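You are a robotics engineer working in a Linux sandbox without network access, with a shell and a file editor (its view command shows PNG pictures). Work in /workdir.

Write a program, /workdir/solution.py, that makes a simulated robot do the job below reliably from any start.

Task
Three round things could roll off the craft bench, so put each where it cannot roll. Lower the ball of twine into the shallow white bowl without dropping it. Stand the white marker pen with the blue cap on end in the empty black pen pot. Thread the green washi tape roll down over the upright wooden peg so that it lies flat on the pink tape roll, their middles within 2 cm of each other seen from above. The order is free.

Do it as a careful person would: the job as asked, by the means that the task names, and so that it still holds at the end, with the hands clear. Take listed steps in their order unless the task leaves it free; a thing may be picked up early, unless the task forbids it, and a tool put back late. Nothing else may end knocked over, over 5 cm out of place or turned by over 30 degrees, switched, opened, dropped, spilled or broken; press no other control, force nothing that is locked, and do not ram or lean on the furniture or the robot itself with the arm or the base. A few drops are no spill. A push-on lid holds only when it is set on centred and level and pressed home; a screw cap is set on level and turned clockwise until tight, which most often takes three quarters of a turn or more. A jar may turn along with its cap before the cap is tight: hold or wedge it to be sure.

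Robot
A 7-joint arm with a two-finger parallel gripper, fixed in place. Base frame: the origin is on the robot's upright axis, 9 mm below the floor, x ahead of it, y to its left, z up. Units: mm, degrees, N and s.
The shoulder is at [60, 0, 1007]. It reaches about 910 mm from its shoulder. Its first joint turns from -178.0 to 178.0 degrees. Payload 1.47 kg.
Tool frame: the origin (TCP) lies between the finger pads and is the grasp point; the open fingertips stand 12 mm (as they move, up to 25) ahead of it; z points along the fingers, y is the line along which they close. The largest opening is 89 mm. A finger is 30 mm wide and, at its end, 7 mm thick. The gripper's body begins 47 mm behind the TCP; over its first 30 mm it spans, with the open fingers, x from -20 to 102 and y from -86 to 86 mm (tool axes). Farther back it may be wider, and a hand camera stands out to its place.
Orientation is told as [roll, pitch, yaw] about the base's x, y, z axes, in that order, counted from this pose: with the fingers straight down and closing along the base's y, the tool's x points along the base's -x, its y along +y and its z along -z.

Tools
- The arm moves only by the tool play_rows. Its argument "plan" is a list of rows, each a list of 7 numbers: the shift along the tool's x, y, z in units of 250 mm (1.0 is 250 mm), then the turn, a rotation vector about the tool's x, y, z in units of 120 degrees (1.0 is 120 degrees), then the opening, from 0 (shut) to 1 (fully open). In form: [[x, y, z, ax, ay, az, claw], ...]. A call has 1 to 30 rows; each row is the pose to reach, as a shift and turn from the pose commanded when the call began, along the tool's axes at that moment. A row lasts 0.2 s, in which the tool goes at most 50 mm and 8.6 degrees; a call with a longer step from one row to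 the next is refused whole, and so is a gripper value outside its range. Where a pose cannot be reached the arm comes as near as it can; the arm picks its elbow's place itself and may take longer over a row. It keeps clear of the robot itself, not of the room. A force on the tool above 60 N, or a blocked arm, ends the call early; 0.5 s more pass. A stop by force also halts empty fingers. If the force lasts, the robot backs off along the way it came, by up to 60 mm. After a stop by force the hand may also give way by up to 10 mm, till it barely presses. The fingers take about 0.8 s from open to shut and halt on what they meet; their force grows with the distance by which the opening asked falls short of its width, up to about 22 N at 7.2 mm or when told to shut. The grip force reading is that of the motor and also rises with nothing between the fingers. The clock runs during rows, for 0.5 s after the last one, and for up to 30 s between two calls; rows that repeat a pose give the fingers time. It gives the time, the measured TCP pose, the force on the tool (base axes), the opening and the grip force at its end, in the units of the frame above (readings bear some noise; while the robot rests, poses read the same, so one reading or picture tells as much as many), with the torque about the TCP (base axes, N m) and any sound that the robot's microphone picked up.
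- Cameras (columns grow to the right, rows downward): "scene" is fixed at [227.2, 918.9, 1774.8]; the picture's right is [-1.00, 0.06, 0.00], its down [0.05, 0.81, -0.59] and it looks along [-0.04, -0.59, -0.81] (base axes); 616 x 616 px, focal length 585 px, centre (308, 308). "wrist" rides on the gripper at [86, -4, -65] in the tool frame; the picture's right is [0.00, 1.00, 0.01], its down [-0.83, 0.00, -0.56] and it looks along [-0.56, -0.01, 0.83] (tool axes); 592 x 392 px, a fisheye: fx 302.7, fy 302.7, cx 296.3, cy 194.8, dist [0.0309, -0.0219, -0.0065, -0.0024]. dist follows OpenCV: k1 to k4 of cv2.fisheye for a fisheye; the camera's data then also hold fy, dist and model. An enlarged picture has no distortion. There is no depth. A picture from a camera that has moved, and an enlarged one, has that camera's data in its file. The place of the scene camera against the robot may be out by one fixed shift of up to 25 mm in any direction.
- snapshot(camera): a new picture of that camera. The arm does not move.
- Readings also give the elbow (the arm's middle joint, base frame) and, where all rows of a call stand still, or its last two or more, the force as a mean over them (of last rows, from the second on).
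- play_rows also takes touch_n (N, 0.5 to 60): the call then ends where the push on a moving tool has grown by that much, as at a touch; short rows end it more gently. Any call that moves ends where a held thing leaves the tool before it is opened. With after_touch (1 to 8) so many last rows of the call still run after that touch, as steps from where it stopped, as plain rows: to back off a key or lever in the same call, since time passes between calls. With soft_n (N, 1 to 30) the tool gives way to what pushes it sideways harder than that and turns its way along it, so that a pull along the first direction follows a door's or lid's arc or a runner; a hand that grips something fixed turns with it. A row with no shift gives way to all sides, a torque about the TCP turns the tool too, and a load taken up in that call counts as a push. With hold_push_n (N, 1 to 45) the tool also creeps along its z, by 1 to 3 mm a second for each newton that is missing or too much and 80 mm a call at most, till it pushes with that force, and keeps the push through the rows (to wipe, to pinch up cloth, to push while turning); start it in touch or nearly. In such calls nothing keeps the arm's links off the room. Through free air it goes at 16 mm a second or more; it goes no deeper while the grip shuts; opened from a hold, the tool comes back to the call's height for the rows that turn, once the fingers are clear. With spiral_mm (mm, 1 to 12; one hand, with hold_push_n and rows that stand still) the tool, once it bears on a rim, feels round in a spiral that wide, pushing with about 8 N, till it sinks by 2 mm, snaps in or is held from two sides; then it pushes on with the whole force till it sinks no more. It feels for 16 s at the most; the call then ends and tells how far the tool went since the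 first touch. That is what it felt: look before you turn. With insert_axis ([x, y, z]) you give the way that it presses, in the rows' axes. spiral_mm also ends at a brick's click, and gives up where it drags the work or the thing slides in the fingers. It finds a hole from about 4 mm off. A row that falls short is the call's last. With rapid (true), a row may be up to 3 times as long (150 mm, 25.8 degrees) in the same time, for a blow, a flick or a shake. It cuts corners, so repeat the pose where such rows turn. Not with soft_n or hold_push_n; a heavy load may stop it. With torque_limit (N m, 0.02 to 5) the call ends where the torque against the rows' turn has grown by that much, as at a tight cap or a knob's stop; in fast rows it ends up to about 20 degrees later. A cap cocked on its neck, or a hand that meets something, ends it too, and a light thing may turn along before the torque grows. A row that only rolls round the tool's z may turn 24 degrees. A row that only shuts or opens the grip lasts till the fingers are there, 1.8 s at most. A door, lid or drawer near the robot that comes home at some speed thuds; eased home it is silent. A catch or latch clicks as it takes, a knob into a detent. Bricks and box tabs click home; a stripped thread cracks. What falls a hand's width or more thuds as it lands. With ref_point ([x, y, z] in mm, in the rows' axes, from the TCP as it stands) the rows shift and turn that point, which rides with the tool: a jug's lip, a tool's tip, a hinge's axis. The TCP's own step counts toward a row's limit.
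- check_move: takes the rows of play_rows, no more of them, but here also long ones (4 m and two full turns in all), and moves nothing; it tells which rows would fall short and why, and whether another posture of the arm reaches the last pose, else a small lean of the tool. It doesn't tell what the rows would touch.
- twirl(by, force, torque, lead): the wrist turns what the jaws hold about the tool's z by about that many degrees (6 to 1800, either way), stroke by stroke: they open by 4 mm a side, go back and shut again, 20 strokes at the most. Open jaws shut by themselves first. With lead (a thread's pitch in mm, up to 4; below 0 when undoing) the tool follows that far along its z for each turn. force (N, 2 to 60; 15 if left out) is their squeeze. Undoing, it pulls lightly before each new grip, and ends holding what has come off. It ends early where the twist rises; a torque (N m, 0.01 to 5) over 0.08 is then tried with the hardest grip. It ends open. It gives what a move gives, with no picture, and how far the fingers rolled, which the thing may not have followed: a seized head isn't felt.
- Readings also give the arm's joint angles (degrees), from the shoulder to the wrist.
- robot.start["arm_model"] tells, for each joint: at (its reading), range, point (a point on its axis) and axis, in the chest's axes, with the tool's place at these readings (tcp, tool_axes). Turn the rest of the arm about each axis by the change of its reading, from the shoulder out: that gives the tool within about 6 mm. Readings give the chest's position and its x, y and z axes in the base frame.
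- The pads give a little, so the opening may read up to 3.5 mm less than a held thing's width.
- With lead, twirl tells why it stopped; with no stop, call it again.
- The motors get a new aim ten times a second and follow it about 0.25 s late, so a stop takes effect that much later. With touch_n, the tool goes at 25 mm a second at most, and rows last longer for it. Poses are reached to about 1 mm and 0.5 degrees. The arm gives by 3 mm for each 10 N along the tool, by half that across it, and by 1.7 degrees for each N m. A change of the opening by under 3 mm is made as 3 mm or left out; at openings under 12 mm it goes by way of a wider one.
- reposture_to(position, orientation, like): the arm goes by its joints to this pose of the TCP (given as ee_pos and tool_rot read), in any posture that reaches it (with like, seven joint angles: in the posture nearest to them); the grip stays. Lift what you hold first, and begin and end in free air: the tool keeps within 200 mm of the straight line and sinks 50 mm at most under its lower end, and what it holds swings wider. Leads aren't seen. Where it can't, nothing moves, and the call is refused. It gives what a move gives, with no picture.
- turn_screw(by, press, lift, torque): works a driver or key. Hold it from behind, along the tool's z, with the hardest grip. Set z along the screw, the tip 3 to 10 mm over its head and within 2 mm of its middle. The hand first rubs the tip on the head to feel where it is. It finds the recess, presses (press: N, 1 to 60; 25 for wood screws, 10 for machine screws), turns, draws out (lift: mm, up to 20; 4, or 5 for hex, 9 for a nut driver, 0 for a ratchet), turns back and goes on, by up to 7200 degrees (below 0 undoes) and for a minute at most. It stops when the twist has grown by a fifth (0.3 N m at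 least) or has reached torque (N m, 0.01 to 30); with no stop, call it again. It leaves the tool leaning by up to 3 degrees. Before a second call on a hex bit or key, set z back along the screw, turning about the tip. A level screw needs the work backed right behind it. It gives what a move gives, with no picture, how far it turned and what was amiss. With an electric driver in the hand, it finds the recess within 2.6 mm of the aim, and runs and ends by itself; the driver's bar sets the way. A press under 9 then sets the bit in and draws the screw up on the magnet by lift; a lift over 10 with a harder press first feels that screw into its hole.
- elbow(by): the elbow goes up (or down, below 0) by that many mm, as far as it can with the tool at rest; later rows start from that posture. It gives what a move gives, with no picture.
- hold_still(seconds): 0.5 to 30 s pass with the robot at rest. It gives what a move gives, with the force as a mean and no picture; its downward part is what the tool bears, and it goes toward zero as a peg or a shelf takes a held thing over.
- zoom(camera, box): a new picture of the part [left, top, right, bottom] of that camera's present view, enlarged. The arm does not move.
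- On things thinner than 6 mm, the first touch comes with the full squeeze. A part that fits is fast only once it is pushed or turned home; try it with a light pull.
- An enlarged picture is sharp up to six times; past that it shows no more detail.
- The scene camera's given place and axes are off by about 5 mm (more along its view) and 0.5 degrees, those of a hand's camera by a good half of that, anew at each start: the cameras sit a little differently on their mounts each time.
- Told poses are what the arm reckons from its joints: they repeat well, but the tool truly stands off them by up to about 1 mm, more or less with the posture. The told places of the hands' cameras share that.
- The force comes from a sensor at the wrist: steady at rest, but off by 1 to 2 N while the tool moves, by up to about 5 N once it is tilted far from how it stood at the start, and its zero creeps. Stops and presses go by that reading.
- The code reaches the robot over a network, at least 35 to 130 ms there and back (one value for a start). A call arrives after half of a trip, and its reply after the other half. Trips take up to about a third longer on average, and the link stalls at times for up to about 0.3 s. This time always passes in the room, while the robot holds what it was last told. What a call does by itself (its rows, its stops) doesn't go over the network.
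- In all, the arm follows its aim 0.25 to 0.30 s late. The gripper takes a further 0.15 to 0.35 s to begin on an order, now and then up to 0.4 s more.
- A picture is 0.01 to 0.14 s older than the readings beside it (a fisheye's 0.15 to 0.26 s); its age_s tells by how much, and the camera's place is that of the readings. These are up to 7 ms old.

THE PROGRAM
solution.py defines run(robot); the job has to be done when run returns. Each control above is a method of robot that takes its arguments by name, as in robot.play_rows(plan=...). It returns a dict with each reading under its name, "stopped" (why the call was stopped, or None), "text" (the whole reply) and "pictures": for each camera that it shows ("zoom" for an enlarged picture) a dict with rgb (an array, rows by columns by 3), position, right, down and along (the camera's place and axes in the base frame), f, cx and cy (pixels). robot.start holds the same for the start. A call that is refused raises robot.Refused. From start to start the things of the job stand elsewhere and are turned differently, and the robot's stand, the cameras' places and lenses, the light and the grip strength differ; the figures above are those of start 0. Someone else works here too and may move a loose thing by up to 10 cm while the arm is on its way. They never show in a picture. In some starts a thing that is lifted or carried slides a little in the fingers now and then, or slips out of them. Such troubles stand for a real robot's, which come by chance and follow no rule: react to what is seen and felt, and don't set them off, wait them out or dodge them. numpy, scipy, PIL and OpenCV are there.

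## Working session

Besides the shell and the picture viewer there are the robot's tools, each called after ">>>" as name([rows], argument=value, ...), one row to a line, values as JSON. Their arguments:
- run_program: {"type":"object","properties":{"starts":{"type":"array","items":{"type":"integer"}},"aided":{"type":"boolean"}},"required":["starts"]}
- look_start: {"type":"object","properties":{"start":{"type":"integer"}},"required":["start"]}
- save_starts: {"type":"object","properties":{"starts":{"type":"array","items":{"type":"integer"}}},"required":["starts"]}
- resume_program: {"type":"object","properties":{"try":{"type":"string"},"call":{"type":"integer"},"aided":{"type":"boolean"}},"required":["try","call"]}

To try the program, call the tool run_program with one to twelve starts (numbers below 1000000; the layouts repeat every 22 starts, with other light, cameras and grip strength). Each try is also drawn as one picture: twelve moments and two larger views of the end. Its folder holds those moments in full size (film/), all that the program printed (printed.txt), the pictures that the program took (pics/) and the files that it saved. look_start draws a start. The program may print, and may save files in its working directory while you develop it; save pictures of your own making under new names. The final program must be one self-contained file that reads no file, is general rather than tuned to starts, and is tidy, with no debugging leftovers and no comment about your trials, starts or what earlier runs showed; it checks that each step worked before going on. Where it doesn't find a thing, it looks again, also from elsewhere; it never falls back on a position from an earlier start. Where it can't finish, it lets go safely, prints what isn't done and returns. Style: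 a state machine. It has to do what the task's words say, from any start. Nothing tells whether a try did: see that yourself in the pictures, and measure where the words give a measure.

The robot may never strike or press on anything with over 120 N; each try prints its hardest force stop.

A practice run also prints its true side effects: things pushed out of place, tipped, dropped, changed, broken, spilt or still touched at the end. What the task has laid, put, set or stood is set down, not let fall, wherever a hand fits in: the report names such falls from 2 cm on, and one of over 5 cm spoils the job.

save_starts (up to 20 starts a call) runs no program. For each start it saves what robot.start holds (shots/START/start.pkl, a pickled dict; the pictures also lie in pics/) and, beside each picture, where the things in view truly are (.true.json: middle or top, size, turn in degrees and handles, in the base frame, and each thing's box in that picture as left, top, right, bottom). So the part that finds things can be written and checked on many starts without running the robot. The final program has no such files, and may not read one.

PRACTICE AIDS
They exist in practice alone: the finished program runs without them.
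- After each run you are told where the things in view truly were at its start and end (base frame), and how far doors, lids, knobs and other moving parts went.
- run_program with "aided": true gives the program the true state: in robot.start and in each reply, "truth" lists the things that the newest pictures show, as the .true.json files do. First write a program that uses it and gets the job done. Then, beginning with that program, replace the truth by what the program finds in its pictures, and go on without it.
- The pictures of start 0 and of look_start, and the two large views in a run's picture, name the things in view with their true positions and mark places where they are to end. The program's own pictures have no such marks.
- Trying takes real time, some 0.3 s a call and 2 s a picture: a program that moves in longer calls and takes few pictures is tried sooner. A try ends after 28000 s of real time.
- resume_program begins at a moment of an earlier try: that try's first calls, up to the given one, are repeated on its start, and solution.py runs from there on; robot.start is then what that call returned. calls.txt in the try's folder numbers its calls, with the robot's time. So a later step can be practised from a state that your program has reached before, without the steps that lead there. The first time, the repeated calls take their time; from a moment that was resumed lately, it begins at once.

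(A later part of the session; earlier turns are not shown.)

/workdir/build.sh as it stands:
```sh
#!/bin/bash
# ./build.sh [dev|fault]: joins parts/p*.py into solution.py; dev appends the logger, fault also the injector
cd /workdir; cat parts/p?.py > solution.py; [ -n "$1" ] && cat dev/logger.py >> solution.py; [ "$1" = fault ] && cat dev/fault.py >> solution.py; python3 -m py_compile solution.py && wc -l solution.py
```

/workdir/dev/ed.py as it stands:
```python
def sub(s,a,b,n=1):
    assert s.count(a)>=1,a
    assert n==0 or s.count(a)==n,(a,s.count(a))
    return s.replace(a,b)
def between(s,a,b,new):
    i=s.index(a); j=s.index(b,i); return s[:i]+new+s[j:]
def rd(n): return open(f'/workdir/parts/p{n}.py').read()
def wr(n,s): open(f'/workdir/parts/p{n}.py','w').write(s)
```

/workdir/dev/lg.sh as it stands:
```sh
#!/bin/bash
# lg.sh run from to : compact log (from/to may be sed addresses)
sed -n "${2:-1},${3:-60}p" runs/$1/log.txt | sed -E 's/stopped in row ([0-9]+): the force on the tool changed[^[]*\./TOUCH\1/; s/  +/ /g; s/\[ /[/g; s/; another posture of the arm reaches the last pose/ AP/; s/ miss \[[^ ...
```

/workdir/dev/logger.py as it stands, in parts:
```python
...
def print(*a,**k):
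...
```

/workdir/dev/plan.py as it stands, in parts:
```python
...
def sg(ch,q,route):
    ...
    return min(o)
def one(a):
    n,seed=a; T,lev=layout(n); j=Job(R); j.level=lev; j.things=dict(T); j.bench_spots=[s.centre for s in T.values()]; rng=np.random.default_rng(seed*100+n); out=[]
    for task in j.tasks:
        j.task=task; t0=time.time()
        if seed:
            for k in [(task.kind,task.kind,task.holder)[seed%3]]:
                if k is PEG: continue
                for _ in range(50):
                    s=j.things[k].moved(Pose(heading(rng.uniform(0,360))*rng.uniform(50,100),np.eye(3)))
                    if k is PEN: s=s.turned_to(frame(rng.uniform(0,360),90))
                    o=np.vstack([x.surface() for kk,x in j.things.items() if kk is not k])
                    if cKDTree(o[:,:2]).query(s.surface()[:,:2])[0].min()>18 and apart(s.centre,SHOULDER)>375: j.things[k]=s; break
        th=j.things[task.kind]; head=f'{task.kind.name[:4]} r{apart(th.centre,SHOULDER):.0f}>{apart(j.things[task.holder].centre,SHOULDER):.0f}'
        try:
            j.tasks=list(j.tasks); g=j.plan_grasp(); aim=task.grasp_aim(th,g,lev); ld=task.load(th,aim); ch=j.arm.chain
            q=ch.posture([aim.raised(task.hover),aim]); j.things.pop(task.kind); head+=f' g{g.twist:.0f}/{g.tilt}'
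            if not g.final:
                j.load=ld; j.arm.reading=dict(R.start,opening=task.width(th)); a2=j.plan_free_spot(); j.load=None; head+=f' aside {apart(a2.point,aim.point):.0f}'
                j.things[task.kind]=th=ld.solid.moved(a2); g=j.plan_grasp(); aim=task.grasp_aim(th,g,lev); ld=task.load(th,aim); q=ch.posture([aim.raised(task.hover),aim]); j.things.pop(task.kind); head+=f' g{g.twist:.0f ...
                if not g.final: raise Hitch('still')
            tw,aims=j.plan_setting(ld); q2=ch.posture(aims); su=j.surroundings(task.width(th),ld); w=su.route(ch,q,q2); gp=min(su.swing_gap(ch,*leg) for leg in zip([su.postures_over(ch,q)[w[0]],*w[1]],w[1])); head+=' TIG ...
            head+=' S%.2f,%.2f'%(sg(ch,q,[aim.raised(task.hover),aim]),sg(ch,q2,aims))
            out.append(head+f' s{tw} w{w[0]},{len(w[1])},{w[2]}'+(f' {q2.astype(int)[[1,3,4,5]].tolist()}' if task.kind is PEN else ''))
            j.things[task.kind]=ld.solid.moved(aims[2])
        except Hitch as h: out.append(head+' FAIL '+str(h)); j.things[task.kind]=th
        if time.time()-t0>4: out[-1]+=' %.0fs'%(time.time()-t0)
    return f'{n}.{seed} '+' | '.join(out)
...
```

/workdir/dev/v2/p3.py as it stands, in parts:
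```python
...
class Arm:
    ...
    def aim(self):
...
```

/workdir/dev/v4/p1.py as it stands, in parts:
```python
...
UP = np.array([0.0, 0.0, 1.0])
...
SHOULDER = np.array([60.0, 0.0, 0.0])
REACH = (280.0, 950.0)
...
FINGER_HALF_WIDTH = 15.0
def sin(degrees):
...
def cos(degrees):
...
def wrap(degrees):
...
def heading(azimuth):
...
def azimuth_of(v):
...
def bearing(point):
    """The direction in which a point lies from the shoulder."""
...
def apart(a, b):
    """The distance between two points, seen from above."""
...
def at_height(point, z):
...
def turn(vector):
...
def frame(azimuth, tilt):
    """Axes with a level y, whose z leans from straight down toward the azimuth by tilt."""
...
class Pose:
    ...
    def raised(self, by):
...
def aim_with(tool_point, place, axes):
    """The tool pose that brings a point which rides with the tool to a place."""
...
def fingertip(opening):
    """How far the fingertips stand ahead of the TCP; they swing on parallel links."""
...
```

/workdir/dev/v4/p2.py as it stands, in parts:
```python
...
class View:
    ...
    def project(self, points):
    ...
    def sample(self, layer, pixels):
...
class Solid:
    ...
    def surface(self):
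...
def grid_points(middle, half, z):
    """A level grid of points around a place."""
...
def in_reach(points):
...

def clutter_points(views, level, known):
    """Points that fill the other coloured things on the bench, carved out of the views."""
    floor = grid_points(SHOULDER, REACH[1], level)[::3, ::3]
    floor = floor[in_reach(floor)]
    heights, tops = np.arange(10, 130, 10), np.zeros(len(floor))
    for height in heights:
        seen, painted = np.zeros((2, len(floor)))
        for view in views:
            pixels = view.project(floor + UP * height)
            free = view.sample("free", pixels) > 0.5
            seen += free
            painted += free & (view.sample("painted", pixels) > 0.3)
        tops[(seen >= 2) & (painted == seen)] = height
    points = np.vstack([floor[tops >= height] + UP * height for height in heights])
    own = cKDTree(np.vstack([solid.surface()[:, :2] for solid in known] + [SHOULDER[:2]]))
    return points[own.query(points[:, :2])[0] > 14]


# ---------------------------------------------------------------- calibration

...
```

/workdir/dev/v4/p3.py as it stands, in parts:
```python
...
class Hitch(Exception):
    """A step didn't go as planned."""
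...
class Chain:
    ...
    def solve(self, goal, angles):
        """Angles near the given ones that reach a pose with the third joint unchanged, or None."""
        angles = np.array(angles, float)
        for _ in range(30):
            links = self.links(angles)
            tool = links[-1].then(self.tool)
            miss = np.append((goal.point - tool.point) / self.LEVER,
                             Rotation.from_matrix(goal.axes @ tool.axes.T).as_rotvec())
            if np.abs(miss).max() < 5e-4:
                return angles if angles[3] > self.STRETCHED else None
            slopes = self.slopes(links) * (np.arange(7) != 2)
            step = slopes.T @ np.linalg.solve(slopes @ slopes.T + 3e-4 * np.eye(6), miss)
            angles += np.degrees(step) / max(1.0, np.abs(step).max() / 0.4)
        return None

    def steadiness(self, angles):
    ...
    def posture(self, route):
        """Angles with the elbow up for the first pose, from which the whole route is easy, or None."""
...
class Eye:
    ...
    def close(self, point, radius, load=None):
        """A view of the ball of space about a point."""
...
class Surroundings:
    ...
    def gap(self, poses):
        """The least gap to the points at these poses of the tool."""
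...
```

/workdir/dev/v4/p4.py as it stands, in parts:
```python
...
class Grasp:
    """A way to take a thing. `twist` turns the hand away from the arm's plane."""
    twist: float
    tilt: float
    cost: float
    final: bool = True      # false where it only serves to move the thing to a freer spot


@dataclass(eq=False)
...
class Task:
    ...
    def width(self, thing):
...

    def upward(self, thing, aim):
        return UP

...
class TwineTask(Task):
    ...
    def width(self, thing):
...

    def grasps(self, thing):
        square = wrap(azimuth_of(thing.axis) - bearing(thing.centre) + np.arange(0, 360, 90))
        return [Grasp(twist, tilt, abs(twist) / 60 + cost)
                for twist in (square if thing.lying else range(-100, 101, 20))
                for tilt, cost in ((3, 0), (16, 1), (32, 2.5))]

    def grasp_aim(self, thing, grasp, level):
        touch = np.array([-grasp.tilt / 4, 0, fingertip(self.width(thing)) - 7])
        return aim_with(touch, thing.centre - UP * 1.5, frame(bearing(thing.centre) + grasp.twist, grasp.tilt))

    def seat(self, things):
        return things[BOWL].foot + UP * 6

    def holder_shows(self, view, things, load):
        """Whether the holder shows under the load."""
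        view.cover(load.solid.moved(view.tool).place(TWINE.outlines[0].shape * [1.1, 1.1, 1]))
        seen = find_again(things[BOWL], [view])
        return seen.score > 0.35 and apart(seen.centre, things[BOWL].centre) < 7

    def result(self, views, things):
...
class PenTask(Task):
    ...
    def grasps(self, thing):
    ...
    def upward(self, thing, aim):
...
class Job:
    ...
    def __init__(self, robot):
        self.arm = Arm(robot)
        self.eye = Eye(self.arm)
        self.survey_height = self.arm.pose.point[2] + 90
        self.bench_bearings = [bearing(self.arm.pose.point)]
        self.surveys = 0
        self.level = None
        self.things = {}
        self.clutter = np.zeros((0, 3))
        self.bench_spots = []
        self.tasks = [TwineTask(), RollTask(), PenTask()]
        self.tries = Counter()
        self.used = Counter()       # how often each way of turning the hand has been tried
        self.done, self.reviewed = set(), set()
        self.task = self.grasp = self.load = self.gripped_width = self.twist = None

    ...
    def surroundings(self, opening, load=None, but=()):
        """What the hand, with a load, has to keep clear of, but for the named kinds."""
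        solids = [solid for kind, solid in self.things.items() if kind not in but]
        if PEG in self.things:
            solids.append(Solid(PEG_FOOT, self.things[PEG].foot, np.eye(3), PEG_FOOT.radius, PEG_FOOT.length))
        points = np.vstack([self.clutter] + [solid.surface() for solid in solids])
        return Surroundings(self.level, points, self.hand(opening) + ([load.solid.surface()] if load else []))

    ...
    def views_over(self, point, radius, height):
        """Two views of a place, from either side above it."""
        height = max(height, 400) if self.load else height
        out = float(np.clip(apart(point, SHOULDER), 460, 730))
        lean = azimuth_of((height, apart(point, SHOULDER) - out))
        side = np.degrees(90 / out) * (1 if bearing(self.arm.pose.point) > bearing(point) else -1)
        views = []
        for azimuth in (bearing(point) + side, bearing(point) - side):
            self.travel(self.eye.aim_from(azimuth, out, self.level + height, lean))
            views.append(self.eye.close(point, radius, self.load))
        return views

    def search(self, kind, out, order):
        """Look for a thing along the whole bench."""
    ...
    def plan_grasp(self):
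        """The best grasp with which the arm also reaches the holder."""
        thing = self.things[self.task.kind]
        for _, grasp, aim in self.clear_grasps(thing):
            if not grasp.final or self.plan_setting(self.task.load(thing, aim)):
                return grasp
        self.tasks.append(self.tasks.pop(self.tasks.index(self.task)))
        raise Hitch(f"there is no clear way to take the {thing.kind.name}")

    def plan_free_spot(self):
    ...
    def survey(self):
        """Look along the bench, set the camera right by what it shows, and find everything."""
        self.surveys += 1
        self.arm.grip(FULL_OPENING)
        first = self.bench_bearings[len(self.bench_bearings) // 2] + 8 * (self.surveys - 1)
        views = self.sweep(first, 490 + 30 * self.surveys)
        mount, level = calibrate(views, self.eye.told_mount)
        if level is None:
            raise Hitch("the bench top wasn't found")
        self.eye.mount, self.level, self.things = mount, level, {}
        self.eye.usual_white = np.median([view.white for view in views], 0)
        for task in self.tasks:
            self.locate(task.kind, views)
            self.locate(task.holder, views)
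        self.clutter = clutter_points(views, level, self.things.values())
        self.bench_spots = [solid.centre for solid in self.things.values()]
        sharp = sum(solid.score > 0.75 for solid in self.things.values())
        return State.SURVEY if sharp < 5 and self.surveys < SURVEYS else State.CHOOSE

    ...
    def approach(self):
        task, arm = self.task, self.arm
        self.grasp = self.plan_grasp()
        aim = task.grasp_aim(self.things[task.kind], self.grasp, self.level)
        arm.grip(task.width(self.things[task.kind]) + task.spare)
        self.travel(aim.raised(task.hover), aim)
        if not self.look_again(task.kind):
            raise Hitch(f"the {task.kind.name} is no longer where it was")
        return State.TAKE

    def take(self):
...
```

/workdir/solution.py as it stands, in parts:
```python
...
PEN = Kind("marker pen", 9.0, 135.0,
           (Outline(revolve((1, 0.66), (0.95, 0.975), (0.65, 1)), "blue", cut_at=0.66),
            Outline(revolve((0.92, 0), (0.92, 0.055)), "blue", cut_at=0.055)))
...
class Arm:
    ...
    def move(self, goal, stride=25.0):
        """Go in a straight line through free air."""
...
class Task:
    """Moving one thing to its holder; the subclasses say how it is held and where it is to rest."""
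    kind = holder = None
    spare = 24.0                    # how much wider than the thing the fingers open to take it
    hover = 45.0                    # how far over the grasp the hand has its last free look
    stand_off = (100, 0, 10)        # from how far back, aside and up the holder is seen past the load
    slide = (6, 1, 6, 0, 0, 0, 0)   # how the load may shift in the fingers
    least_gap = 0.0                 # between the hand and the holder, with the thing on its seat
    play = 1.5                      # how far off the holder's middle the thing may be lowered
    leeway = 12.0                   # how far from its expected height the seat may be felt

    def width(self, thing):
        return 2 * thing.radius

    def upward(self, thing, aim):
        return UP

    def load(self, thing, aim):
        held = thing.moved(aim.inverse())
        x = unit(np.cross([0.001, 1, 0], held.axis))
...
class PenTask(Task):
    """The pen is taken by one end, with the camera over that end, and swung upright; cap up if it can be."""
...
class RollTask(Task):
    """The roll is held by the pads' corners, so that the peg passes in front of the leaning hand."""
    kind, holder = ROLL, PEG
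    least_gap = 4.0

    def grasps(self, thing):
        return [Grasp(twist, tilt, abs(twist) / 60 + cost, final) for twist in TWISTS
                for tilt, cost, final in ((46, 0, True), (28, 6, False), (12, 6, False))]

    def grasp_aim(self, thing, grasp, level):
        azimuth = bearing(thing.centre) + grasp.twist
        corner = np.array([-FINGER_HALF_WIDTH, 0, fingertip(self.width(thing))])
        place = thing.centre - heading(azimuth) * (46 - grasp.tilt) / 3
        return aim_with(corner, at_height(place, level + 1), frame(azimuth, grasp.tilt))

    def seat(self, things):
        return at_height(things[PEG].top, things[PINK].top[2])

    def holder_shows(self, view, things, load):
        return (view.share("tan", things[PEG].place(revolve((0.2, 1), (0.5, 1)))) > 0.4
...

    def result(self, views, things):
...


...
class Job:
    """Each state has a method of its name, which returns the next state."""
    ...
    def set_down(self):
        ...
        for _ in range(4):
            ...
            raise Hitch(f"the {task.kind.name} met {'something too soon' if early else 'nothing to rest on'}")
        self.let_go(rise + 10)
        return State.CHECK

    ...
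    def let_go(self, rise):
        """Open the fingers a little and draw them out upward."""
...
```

```bash
cd /workdir && python3 - <<'E'
exec(open('dev/ed.py').read())
s=rd(2)
s=between(s,'def clutter_points(','# ---------------------------------------------------------------- calibration','''class Clutter:
    """The other coloured things on the bench: columns of cells, out of which each view carves what it shows empty."""

    def __init__(self, views, level, known):
        floor = grid_points(SHOULDER, REACH[1], level)[::3, ::3]
        own = cKDTree(np.vstack([solid.surface()[:, :2] for solid in known] + [SHOULDER[:2]]))
        floor = floor[in_reach(floor) & (own.query(floor[..., :2])[0] > 14)]
        self.cells = floor[:, None] + UP * np.arange(120, 0, -10)[:, None]
        self.filled = sum(view.sample("free", view.project(self.cells)) > 0.5 for view in views) >= 2
        self.carve(views)

    def carve(self, views):
        for view in views:
            pixels = view.project(self.cells)
            filled = self.filled & ((view.sample("painted", pixels) > 0.3) | (view.sample("free", pixels) <= 0.5))
            self.cells, self.filled = self.cells[filled.any(1)], filled[filled.any(1)]

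    @property
    def points(self):
        """The filled cells and all below them."""
        return self.cells[np.logical_or.accumulate(self.filled, 1)]


''')
wr(2,s)
s=rd(4)
s=sub(s,'self.clutter = clutter_points(views, level, self.things.values())','self.clutter = Clutter(views, level, self.things.values())')
s=sub(s,'''        self.level = None
        self.things = {}
        self.clutter = np.zeros((0, 3))
''','''        self.level = self.clutter = None
        self.things = {}
''')
s=sub(s,'np.vstack([self.clutter] +','np.vstack([self.clutter.points] +')
s=sub(s,'''            views.append(self.eye.close(point, radius, self.load))
        return views
''','''            views.append(self.eye.close(point, radius, self.load))
        self.clutter.carve(views)
        return views
''')
s=sub(s,'''    final: bool = True      # false where it only serves to move the thing to a freer spot
''','''    final: bool = True      # false where it only serves to move the thing to a freer spot
    lean: float = 0.0       # tips the hand sideways
''')
s=between(s,'''    def grasps(self, thing):
        along = azimuth_of''','''    def upward(self, thing, aim):
        return thing.axis''','''    def grasps(self, thing):
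        """By either end; else by the middle, with the hand leaning outward as far as its reach asks."""
        twists = wrap(azimuth_of(thing.axis) - bearing(thing.centre) + np.array([0, 180]))
        by_end = [Grasp(twist, tilt, abs(twist) / 150 + 2 * end + cost)
                  for end, twist in enumerate(twists) for tilt, cost in ((-24, 0), (-15, 1.2), (-6, 3.5))]
        return by_end + [Grasp(twist, 28 * out * cos(twist), abs(twist) / 150 + 9 + out, False, -13 * out * sin(twist))
                         for twist in twists for out in (0, 0.35, 0.7, 1)]

    def grasp_aim(self, thing, grasp, level):
        azimuth = bearing(thing.centre) + grasp.twist
        azimuth += wrap(2 * (azimuth_of(thing.axis) - azimuth)) / 2
        low_side = -1 if grasp.tilt > 0 else 1
        corner = np.array([low_side * FINGER_HALF_WIDTH, 0, fingertip(self.width(thing))])
        place = thing.centre + heading(azimuth) * (thing.length / 2 - 10 if grasp.final else low_side * 10)
        dip = (thing.radius + self.spare / 2) * abs(sin(grasp.lean))
        axes = turn(heading(azimuth) * grasp.lean) @ frame(azimuth, grasp.tilt)
        return aim_with(corner, at_height(place, level + 1 + dip), axes)

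''')
s=sub(s,'''        """The best grasp with which the arm also reaches the holder."""''','''        """The best grasp with which the arm also reaches the holder, or None."""''')
s=sub(s,'''        self.tasks.append(self.tasks.pop(self.tasks.index(self.task)))
        raise Hitch(f"there is no clear way to take the {thing.kind.name}")
''','''        return None
''')
s=sub(s,'''        self.grasp = self.plan_grasp()
''','''        self.grasp = self.plan_grasp()
        if not self.grasp:
            self.views_over(self.things[task.kind].centre, 260, 420)
            self.grasp = self.plan_grasp()
        if not self.grasp:
            self.tasks.append(self.tasks.pop(self.tasks.index(task)))
            raise Hitch(f"there is no clear way to take the {task.kind.name}")
''')
wr(4,s)
# offline planner
p=open('dev/plan.py').read()
p=p.replace("j.level=lev;","j.level=lev; j.clutter=type('C',(),dict(points=np.zeros((0,3))));").replace("g=j.plan_grasp();","g=pg(j);").replace("def one(a):","def pg(j):\n    g=j.plan_grasp()\n    if not g: raise Hitch('noway')\n    return g\ndef one(a):")
p=p.replace("            head+=' S%.2f,%.2f'%(sg(ch,q,[aim.raised(task.hover),aim]),sg(ch,q2,aims))\n","").replace("{g.tilt}","{g.tilt:.0f}/{g.lean:.0f}")
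open('dev/plan.py','w').write(p)
E
./build.sh dev; n=$(grep -n "== take green" runs/032_start649019/log.txt | head -1 | cut -d: -f1); W=150 dev/lg.sh 032_start649019 $((n-8)) $((n+50)) | grep -v "route\|repo " | head -44; grep "locate wooden" runs/032_start649019/log.txt
```

```text
1640 solution.py
== approach green tape roll
 plan_grasp Grasp(twist=-30, tilt=46, cost=0.5, final=True)
73 play 4 t94 [316.7 415.7 1037.9] F [0. -0.2 0. ] op 70.3 q [56 -15 1 130 0 40 0] 
75 play 4 t98 [264. 493.4 900.8] F [0. -0.1 -0.1] op 70.3 q [88 19 1 122 97 -35 -57] 
 fit look_again green tape roll c[269.2 497.7 836. ] ax[0 0 100] r23.2 l15.8 s1.00 d [0.3 0.5 -0. ] tool [-42.1 -0.2 49.6]
== take green tape roll
78 play 3 t100 [264. 493.5 900.9] F [0. -0.1 -0.1] op 70.3 q [88 19 1 122 97 -35 -57] 
79 play 11 t103 [264.5 494.2 862.1] F [0. -0.1 0. ] op 70.3 q [89 24 0 126 86 -35 -43] 
 fit look_again green tape roll c[269. 497.7 835.9] ax[0 0 100] r23.2 l15.8 s1.00 d [-0.2 0. -0.1] tool [-14.9 0.1 22.5]
81 play 6 t105 [264.7 493.7 856. ] F [0. 0. 0.] op 70.3 q [89 25 0 126 84 -35 -41] 
82 play 4 t107 [264.6 493.9 856.3] F [0.1 0.4 2.8] op 45.2 q [89 25 0 126 84 -35 -41] 
83 play 6 t108 [264.3 494. 887.7] F [-0.1 0. -0.3] op 45.2 q [88 21 1 123 94 -35 -53] 
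== carry green tape roll
 fit look_at_load green tape roll c[269. 497.9 866.9] ax[0 0 100] r23.2 l15.8 s0.99 d [0.4 -0.2 -0.4] tool [-10.8 -0. 18.7]
 HELD green tape roll [-0.1 0.4 0.4] 0.99 
 SINGULAR 0.101 reposture_to
 SINGULAR 0.083 reposture_to
 SINGULAR 0.074 reposture_to
 SINGULAR 0.083 reposture_to
 SINGULAR 0.105 reposture_to
 fit look_at_load green tape roll c[298.7 538.1 995.2] ax[0 0 100] r23.2 l15.8 s0.99 d [0.4 -0.3 -0.4] tool [-10.8 0. 18.7]
 HELD green tape roll [-0.2 0.5 0.4] 0.99 
 fit look_again wooden peg c[384.7 589.5 895.4] ax[0 0 100] r9.4 l134.7 s0.86 d [0.1 0. -0. ] tool [-13.3 9.4 159.8]
== set_down green tape roll
97 play 8 t122 [379.7 586.6 1006.9] F [0.1 0. -0.3] op 45.2 q [73 16 -8 104 -50 28 74] 
 fit look_at_load green tape roll c[384.4 590.3 986.1] ax[0 -1 100] r23.2 l15.8 s0.99 d [0.4 -0.3 -0.3] tool [-10.7 0. 18.7]
 HELD green tape roll [-0.1 0.4 0.3] 0.99 
 share tan 1.00
 share pink 0.76
99 play 30 t129 [379.1 586.5 916.9] F [0. -0.1 -0.1] op 45.2 q [75 24 -13 106 -64 20 90] 
100 play 8 t131 [379.1 586.6 896.5] F [-0.1 -0.1 -0.1] op 45.2 q [76 26 -14 106 -67 19 94] 
101 play 26 t135 [379.7 586.5 885.5] F [-0.1 -0.4 1.1] op 45.2 q [76 28 -15 106 -68 18 96] stopped in row 15: the force on the tool changed by as much
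102 play 4 t136 [379.7 586.5 885.6] F [-0.1 -0.1 0. ] op 56.2 q [76 28 -15 106 -68 18 96] 
103 play 14 t140 [379.6 586.3 1017.8] F [-0.1 0. -0.2] op 56.2 q [71 15 -7 104 -50 29 72] 
== check green tape roll
104 play 4 t141 [378.8 586.1 1057.7] F [-0.1 -0.2 -0.1] op 56.2 q [71 13 -5 101 -45 33 66] 
    locate wooden peg wooden peg c[384.2 588.8 895.8] ax[  0   0 100] r9.3 l135.4 s0.97
    locate wooden peg wooden peg c[384.6 589.4 895.4] ax[  0   0 100] r9.4 l134.7 s0.86
```

```bash
cd /workdir && time python3 dev/plan.py "range(0,16)" > /tmp/plan.txt; grep -c . /tmp/plan.txt; grep FAIL /tmp/plan.txt | cut -c1-220; grep -o "mark[^|]*aside[^|]*" /tmp/plan.txt | cut -c1-80
```

```text
352
13.7 ball r540>642 g0/3/0 s0 w0,1,0 | gree r716>655 FAIL noway | mark r473>622 g-107/-24/0 s-30 w0,1,40 [-7, 142, -107, 39]
21.7 ball r529>637 g0/3/0 s0 w0,1,0 | gree r422>623 g-30/46/0 s30 w0,1,0 | mark r568>541 FAIL noway
17.8 ball r496>825 FAIL noway 24s | gree r579>675 g30/46/0 s30 w0,1,0 | mark r536>691 g118/-24/0 s-30 w0,1,0 [-5, 125, -89, 34]
mark r558>618 g-4/0/-0 aside 40 g-4/-15/0 s-30 w0,1,0 [-19, 141, -103, 43]
mark r403>381 g-92/-0/-0 aside 36 g-92/-15/0 s-45 w150,2,90 [-32, 150, -80, 74]
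mark r539>902 g16/9/-1 aside 23 g16/-24/0 s0 w90,2,40 [47, 82, 0, -15] 5s
mark r403>397 g-92/-0/-0 aside 19 g-92/-15/0 s-45 w150,2,90 [-29, 148, -82, 72]
mark r578>711 g2/20/-0 aside 41 g2/-15/0 s-30 w90,1,40 [9, 127, -118, 47]
mark r403>462 g88/0/0 aside 73 g88/-24/0 s-30 w40,1,40 [-34, 148, -79, 40]
real	2m50.974s
user	5m34.665s
sys	0m0.965s
```

```bash
cd /workdir && grep -H "pink\[" runs/0[12]*/log.txt | sed -E 's/stopped in row ([0-9]+): the force on the tool changed[^[]*\./TOUCH\1/; s/  +/ /g; s/ q \[[^]]*\]//; s/tool\[[^]]*\]//g; s/runs.//; s/.log.txt//' | cut -c1-150 | tail -14; cat > /tmp/n4.py <<'E'
import sys; sys.argv=['']
exec(open('/workdir/dev/plan.py').read().split("if __name__")[0])
def pg(j):
    g=j.plan_grasp()
    if g: return g
    task=j.task; th=j.things[task.kind]; around=j.surroundings(task.width(th)+task.spare,but=(task.kind,)); ch=j.arm.chain
    print({k.name[:6]:(s.centre-th.centre)[:2] for k,s in j.things.items() if apart(s.centre,th.centre)<200},th.axis*100,bearing(th.centre))
    o=[]
    for g in task.grasps(th):
        aim=task.grasp_aim(th,g,j.level); gap=around.gap(aim.raised(r) for r in (0,25,50,90))
        o.append((gap,f'{g.twist:.0f}/{g.tilt:.0f} gap {gap:.0f} '+('ok' if ch.posture([aim.raised(task.hover),aim]) is not None else 'far')))
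    print('; '.join(x[1] for x in sorted(o)[::-1][:14]))
    raise Hitch('noway')
for a in ((13,7),(21,7)): one(a)
E
python3 /tmp/n4.py
```

```text
022_start37:115 play 6 t149 [384.5 478.4 900.6] F [0.1 0.3 1. ] op 44.9 stopped in row 6: the force on the tool changed by as much as was asked; the c
{'green ': array([0., 0.]), 'wooden': array([-31., -54.]), 'pen po': array([-178.,  -12.]), 'pink t': array([-31., -54.])} [  0.   0. 100.] 55.52326467488528
-135/46 gap 3 far; -135/28 gap 2 far; 135/28 gap -1 far; 135/46 gap -1 far; -135/12 gap -2 far; -105/46 gap -2 far; -105/12 gap -2 far; -105/28 gap -2 far; -120/28 gap -2 far; 90/28 gap -3 far; 135/12 gap -3 far; 120/28 gap -3 far; 120/12 gap -3 far; 120/46 gap -3 far
{'wooden': array([10., 56.]), 'marker': array([0., 0.]), 'pen po': array([-179.,    8.]), 'pink t': array([10., 56.]), 'green ': array([10., 56.])} [100.  -6.  -0.] 69.78860555943177
-73/-24 gap 1 ok; 107/-8 gap 0 ok; -73/8 gap 0 ok; -73/-6 gap -1 ok; -73/-15 gap -1 ok; 107/-6 gap -1 ok; -73/6 gap -1 ok; 107/-3 gap -7 ok; -73/3 gap -7 ok; -73/0 gap -7 ok; 107/-6 gap -9 ok; 107/-0 gap -9 ok; 107/-24 gap -10 ok; 107/-15 gap -10 ok
```

```bash
cd /workdir && python3 - <<'E'
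exec(open('dev/ed.py').read())
s=rd(4)
s=sub(s,'''    leeway = 12.0                   # how far from its expected height the seat may be felt
''','''    leeway = 12.0                   # how far from its expected height the seat may be felt
    relief = 0.0                    # how far the fingers rise before they open, so as not to drag the seat
''')
s=sub(s,'''    least_gap = 4.0
''','''    least_gap = 4.0
    relief = 2.0
''')
s=sub(s,'''(46 - grasp.tilt) / 3
        return aim_with(corner, at_height(place, level + 1)''','''(46 - grasp.tilt) / 3
        return aim_with(corner, at_height(place, level + 1.5)''')
s=sub(s,'''        self.let_go(rise + 10)
''','''        if task.relief:
            arm.move(arm.aim.raised(task.relief))
        self.let_go(rise + 10)
''')
wr(4,s)
E
./build.sh dev; cat >> solution.py <<'E'
_g0=PenTask.grasps; _first=[1]
def _g(self,thing):
    G=_g0(self,thing)
    return [g for g in G if not g.final and g.cost-abs(g.twist)/150>9.9] if _first else G
PenTask.grasps=_g
_sa=Job.set_aside
def _sa2(self): _first.clear(); return _sa(self)
Job.set_aside=_sa2
_ch=Job.choose
def _ch2(self):
    self.tasks=[t for t in self.tasks if t.kind is PEN]; return _ch(self)
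Job.choose=_ch2
E
```

```text
1644 solution.py
```

>>> run_program(starts=[649019], aided=true)

```text
start 649019: the program ran to its end; ended at 138 s after 96 calls; force stops 0; side effects: none; picture: runs/033_start649019/film.png
truly, at the start (base frame, mm): ball of twine middle [548.0, 250.0, 864.0], turned -161.0 degrees; bead dish middle [709.0, 120.0, 846.0], turned 70.0 degrees; marker pen middle [564.0, 448.0, 836.0], turned -43.0 degrees; pen pot middle [307.0, 690.0, 877.0], turned -179.0 degrees; washi tape roll middle [269.0, 498.0, 835.0], turned 20.0 degrees; washi tape roll middle [383.0, 594.0, 848.0], turned -73.0 degrees
truly, at the end (base frame, mm): ball of twine middle [548.0, 250.0, 864.0], turned -161.0 degrees; bead dish middle [709.0, 120.0, 846.0], turned 70.0 degrees; marker pen middle [305.0, 690.0, 900.0], turned 48.0 degrees; pen pot middle [307.0, 690.0, 877.0], turned -179.0 degrees; washi tape roll middle [269.0, 498.0, 835.0], turned 20.0 degrees; washi tape roll middle [383.0, 594.0, 848.0], turned -73.0 degrees; tape peg stand middle [385.0, 590.0, 894.0], turned -59.0 degrees; white card middle [484.0, 726.0, 827.0], turned -42.0 degrees; damask stencil middle [575.0, 645.0, 827.0], turned -61.0 degrees; blue ink pad lid middle [315.0, 906.0, 865.0], turned to -0.0 degrees (shut 0.0, open 178.0); blue ink pad middle [319.0, 904.0, 857.0], turned 67.0 degrees; red ink pad lid middle [319.0, 903.0, 844.0], turned to -0.0 degrees (shut 0.0, open 178.0); red ink pad middle [319.0, 903.0, 834.0], turned 69.0 degrees; green and white sign middle [590.0, 822.0, 827.0], turned -40.0 degrees; washi tape roll middle [694.0, 437.0, 835.0], turned -44.0 degrees; end of the washi roll middle [689.0, 410.0, 835.0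], turned -44.0 degrees
truly, parts that move: blue ink pad lid turns from 0 (shut) to 178 (open) degrees: -0 at the start, -0 to -0 on the way, -0 at the end; red ink pad lid turns from 0 (shut) to 178 (open) degrees: -0 at the start, -0 to -0 on the way, -0 at the end
marker pen: in its place
```

```bash
cd /workdir && grep "pen\[\|==\|stopped\|plan_grasp\|play 4" runs/033_start649019/log.txt | sed -E 's/stopped in row ([0-9]+): the force on the tool changed[^[]*(\.|$)/TOUCH\1/; s/  +/ /g; s/np.float64//g; s/(\.[0-9])[0-9]+/\1/g' | cut -c1-160 | sed -n 4,30p
```

```text
== find marker pen
== approach marker pen
 plan_grasp Grasp(twist=(-84.9), tilt=(2.4), cost=(10.5), final=False, lean=(12.9))
31 play 4 t43 [ 575.2 351.5 1037.8] F [0. 0.1 0.1] op 44.1 q [ 35 10 -1 101 0 43 0] 
== take marker pen
40 play 4 t54 [562.9 442.9 858.6] F [ 0.1 -0.2 0.1] op 17.1 q [42 35 0 88 -2 42 86] 
41 play 6 t56 [563.3 442.9 890.8] F [ 0. -0.2 -0.1] op 17.1 q [42 33 0 87 -1 46 86] pen[564 447 868 1]tool[-3.3 1.8 22.9]
== set_aside marker pen
42 repo like0 t57 [563.3 443. 893.9] miss [0.4 0.1 0.3] F [ 0.1 0. -0.2] op 17.1 q [42 33 0 86 -1 46 86] pen[564 447 871 1]tool[-3.3 1.9 22.9]
44 play 21 t63 [563.4 443.3 858.4] F [ 0.2 -0.7 3.9] op 17.1 q [42 35 0 89 -1 41 86] pen[564 448 836 1]tool[-3.8 1.4 22.5]
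45 play 4 t65 [562.5 443. 856.3] F [0.6 0. 2.2] op 28.1 q [42 35 0 89 -1 41 87] 
== choose marker pen
== find marker pen
48 play 4 t71 [ 362. 608.4 1037. ] F [ 0.1 -0.2 0. ] op 28.1 q [63 21 0 87 0 46 0] 
== approach marker pen
 plan_grasp Grasp(twist=(94.7), tilt=-24, cost=(2.6), final=True, lean=0.0)
59 play 4 t82 [ 575.5 354.7 1038.1] F [ 0. 0. -0.1] op 44.1 q [ 34 10 0 101 0 43 0] 
== take marker pen
68 play 4 t94 [525.2 486.7 858. ] F [0.2 0. 0. ] op 17.1 q [ 52 50 1 62 -26 72 -73] 
69 play 6 t96 [525.4 486.2 890.1] F [ 0.2 0.1 -0.2] op 17.1 q [ 53 49 2 59 -26 76 -74] pen[564 448 868 0]tool[-40.6 -1. 42.3]
== carry marker pen
71 play 6 t98 [524.9 486.5 979.3] F [ 0.1 0.2 -0.2] op 17.1 q [ 53 49 2 44 -25 89 -80] pen[564 448 957 0]tool[-41.1 -0.9 42.7]
72 repo like0 t100 [ 523.2 500.6 1008.7] miss [-0.3 0.1 -0.2] F [0.1 0.1 0.1] op 17.1 q [ 56 43 2 53 -32 83 -57] pen[557 456 990 16]tool[-41. -1.4 42.4]
73 repo like0 t101 [ 515.4 515.3 1039.1] miss [ 0. -0.5 0.4] F [ 0.4 0.1 -0.4] op 17.1 q [ 58 36 2 62 -40 75 -35] pen[ 545 468 1019 32]tool[-41.4 -1.3 42.4]
74 repo like2 t102 [ 499. 531.6 1066.3] miss [ 0.1 -0.3 -0.4] F [ 0.2 0. -0.4] op 17.1 q [ 63 30 0 71 -45 68 -13] pen[ 525 486 1040 46]tool[-41.3 -2. 41.7]
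75 repo like1 t104 [ 474.3 548.3 1090.9] miss [0.1 0.6 0.2] F [ 0.2 0.1 -0.5] op 17.1 q [ 64 24 0 79 -53 61 8] pen[ 500 508 1056 60]tool[-41.8 -1.6 41.9]
76 repo like1 t105 [ 441.2 561.6 1108.9] miss [ 0.1 0. -0.5] F [ 0.1 0.2 -0.5] op 17.1 q [ 68 18 0 88 -60 54 31] pen[ 467 532 1065 72]tool[-41.5 -2.5 41.7]
```

>>> run_program(starts=[9,11,2], aided=true)

```text
start 9: the program ran to its end; ended at 197 s after 173 calls; force stops 0; side effects: none; picture: runs/034_start9/film.png
truly, at the start (base frame, mm): ball of twine middle [545.0, 154.0, 779.0], turned 164.0 degrees; bead dish middle [726.0, -61.0, 764.0], turned -61.0 degrees; marker pen middle [510.0, 302.0, 756.0], turned 48.0 degrees; pen pot middle [223.0, 794.0, 794.0], turned 5.0 degrees; washi tape roll middle [564.0, 426.0, 755.0], turned 62.0 degrees; washi tape roll middle [442.0, 513.0, 767.0], turned -31.0 degrees
truly, at the end (base frame, mm): ball of twine middle [545.0, 154.0, 779.0], turned 164.0 degrees; bead dish middle [726.0, -61.0, 764.0], turned -61.0 degrees; marker pen middle [510.0, 302.0, 756.0], turned 48.0 degrees; pen pot middle [223.0, 794.0, 794.0], turned 5.0 degrees; washi tape roll middle [564.0, 426.0, 755.0], turned 62.0 degrees; washi tape roll middle [442.0, 513.0, 767.0], turned -31.0 degrees; tape peg stand middle [445.0, 514.0, 809.0], turned -31.0 degrees; end of the washi roll middle [705.0, 338.0, 755.0], turned -50.0 degrees
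truly, parts that move: blue ink pad lid turns from 0 (shut) to 178 (open) degrees: -0 at the start, -0 to -0 on the way, -0 at the end; red ink pad lid turns from 0 (shut) to 178 (open) degrees: -0 at the start, -0 to -0 on the way, -0 at the end; tape runner roller turns from 0 (shut) to 360 (open) degrees: -0 at the start, -0 to -0 on the way, -0 at the end; tape runner cover turns from 0 (shut) to 150 (open) degrees: 0 at the start, 0 to 0 on the way, 0 at the end
APPROACH: there is no clear way to take the marker pen
APPROACH: there is no clear way to take the marker pen
APPROACH: there is no clear way to take the marker pen
APPROACH: there is no clear way to take the marker pen
APPROACH: there is no clear way to take the marker pen
APPROACH: there is no clear way to take the marker pen
APPROACH: there is no clear way to take the marker pen
APPROACH: there is no clear way to take the marker pen
marker pen: NOT DONE

start 11: the program ran to its end; ended at 125 s after 91 calls; force stops 0; side effects: none; picture: runs/034_start11/film.png
truly, at the start (base frame, mm): ball of twine middle [591.0, 300.0, 826.0], turned -76.0 degrees; bead dish middle [729.0, 102.0, 809.0], turned 152.0 degrees; marker pen middle [412.0, 235.0, 799.0], turned -45.0 degrees; pen pot middle [326.0, 685.0, 838.0], turned -169.0 degrees; washi tape roll middle [260.0, 491.0, 798.0], turned -13.0 degrees; washi tape roll middle [422.0, 557.0, 810.0], turned 15.0 degrees; blue blending brush middle [735.0, 269.0, 831.0], turned -14.0 degrees; end of the washi roll middle [682.0, 341.0, 798.0], turned -52.0 degrees
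truly, at the end (base frame, mm): 
truly, parts that move: blue ink pad lid turns from 0 (shut) to 178 (open) degrees: -0 at the start, -0 to -0 on the way, -0 at the end; red ink pad lid turns from 0 (shut) to 178 (open) degrees: -0 at the start, -0 to -0 on the way, -0 at the end
marker pen: in its place

start 2: the program ran to its end; ended at 128 s after 92 calls; force stops 0; side effects: none; picture: runs/034_start2/film.png
truly, at the start (base frame, mm): ball of twine middle [517.0, 143.0, 855.0], turned -179.0 degrees; bead dish middle [698.0, 43.0, 838.0], turned -59.0 degrees; marker pen middle [343.0, 315.0, 830.0], turned -12.0 degrees; pen pot middle [111.0, 696.0, 872.0], turned -74.0 degrees; washi tape roll middle [468.0, 411.0, 828.0], turned -74.0 degrees; washi tape roll middle [426.0, 533.0, 840.0], turned 80.0 degrees
truly, at the end (base frame, mm): ball of twine middle [517.0, 143.0, 855.0], turned -179.0 degrees; bead dish middle [698.0, 43.0, 838.0], turned -59.0 degrees; marker pen middle [103.0, 701.0, 896.0], turned 90.0 degrees; pen pot middle [111.0, 696.0, 872.0], turned -74.0 degrees; washi tape roll middle [468.0, 411.0, 828.0], turned -74.0 degrees; washi tape roll middle [426.0, 533.0, 840.0], turned 80.0 degrees; tape peg stand middle [422.0, 536.0, 881.0], turned -48.0 degrees; blue ink pad lid middle [341.0, 912.0, 856.0], turned to -0.0 degrees (shut 0.0, open 178.0); blue ink pad middle [343.0, 908.0, 849.0], turned 30.0 degrees; red ink pad lid middle [342.0, 907.0, 837.0], turned to -0.0 degrees (shut 0.0, open 178.0); red ink pad middle [342.0, 907.0, 827.0], turned 32.0 degrees; white card middle [516.0, 664.0, 820.0], turned -47.0 degrees; stencil blank middle [197.0, 993.0, 820.0], turned -68.0 degrees
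truly, parts that move: blue ink pad lid turns from 0 (shut) to 178 (open) degrees: -0 at the start, -0 to -0 on the way, -0 at the end; red ink pad lid turns from 0 (shut) to 178 (open) degrees: -0 at the start, -0 to -0 on the way, -0 at the end
marker pen: in its place
```

```bash
cd /workdir && ./build.sh dev && python3 - <<'E'
import glob,re,numpy as np
out=[]
for f in sorted(glob.glob('runs/*/log.txt')):
    last={}; placed=set()
    for l in open(f):
        if l.startswith('== set_'): placed.add(l.split(None,2)[2].strip())
        m=re.match(r'\s+locate (.*) \1 c\[(.*?)\] ax\[(.*?)\]',l)
        if m and m[1] not in placed:
            c=np.array(m[2].split(),float); ax=np.array(m[3].split(),float)
            if m[1] in last and 15<np.linalg.norm(c-last[m[1]][0])<130:
                p,a=last[m[1]]; r=lambda v:np.hypot(v[0]-60,v[1])
                near=min(np.linalg.norm((c-v[0])[:2]) for k,v in last.items() if k!=m[1] and k not in placed)
                out.append((m[1][:4],round(np.linalg.norm(c-p)),round(r(p)),round(r(c)),round(np.degrees(np.arccos(min(1,abs(a@ax)/np.linalg.norm(a)/np.linalg.norm(ax))))),round(near)))
            last[m[1]]=(c,ax)
print(len(out)); print(' '.join('%s d%d r%d>%d a%d n%d;'%o for o in sorted(out)))
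E
```

```text
1644 solution.py
38
ball d49 r498>464 a0 n148; ball d50 r547>576 a0 n147; ball d52 r482>490 a0 n145; ball d52 r527>553 a0 n100; ball d53 r558>504 a0 n178; ball d54 r492>482 a0 n94; ball d56 r527>516 a0 n151; ball d59 r508>567 a0 n163; ball d60 r600>547 a90 n177; ball d60 r632>605 a0 n95; ball d61 r623>618 a0 n168; ball d66 r497>544 a0 n181; ball d77 r478>514 a0 n137; ball d79 r492>526 a0 n121; ball d80 r557>635 a0 n97; ball d86 r404>471 a0 n98; ball d91 r608>523 a0 n100; ball d91 r615>570 a0 n160; ball d93 r623>616 a0 n91; ball d94 r481>548 a0 n103; gree d24 r539>553 a0 n127; gree d43 r612>597 a0 n99; gree d51 r659>628 a0 n104; mark d59 r538>554 a0 n125; mark d62 r539>516 a1 n162; mark d65 r541>545 a9 n127; mark d81 r546>516 a3 n243; mark d88 r462>474 a3 n169; mark d88 r471>448 a2 n172; mark d89 r444>504 a2 n92; mark d94 r539>547 a17 n113; mark d126 r448>572 a16 n46; whit d18 r623>638 a0 n417; whit d18 r640>623 a0 n419; whit d19 r865>884 a0 n207; whit d20 r881>861 a0 n190; whit d22 r884>862 a0 n190; whit d23 r862>884 a0 n206;
```

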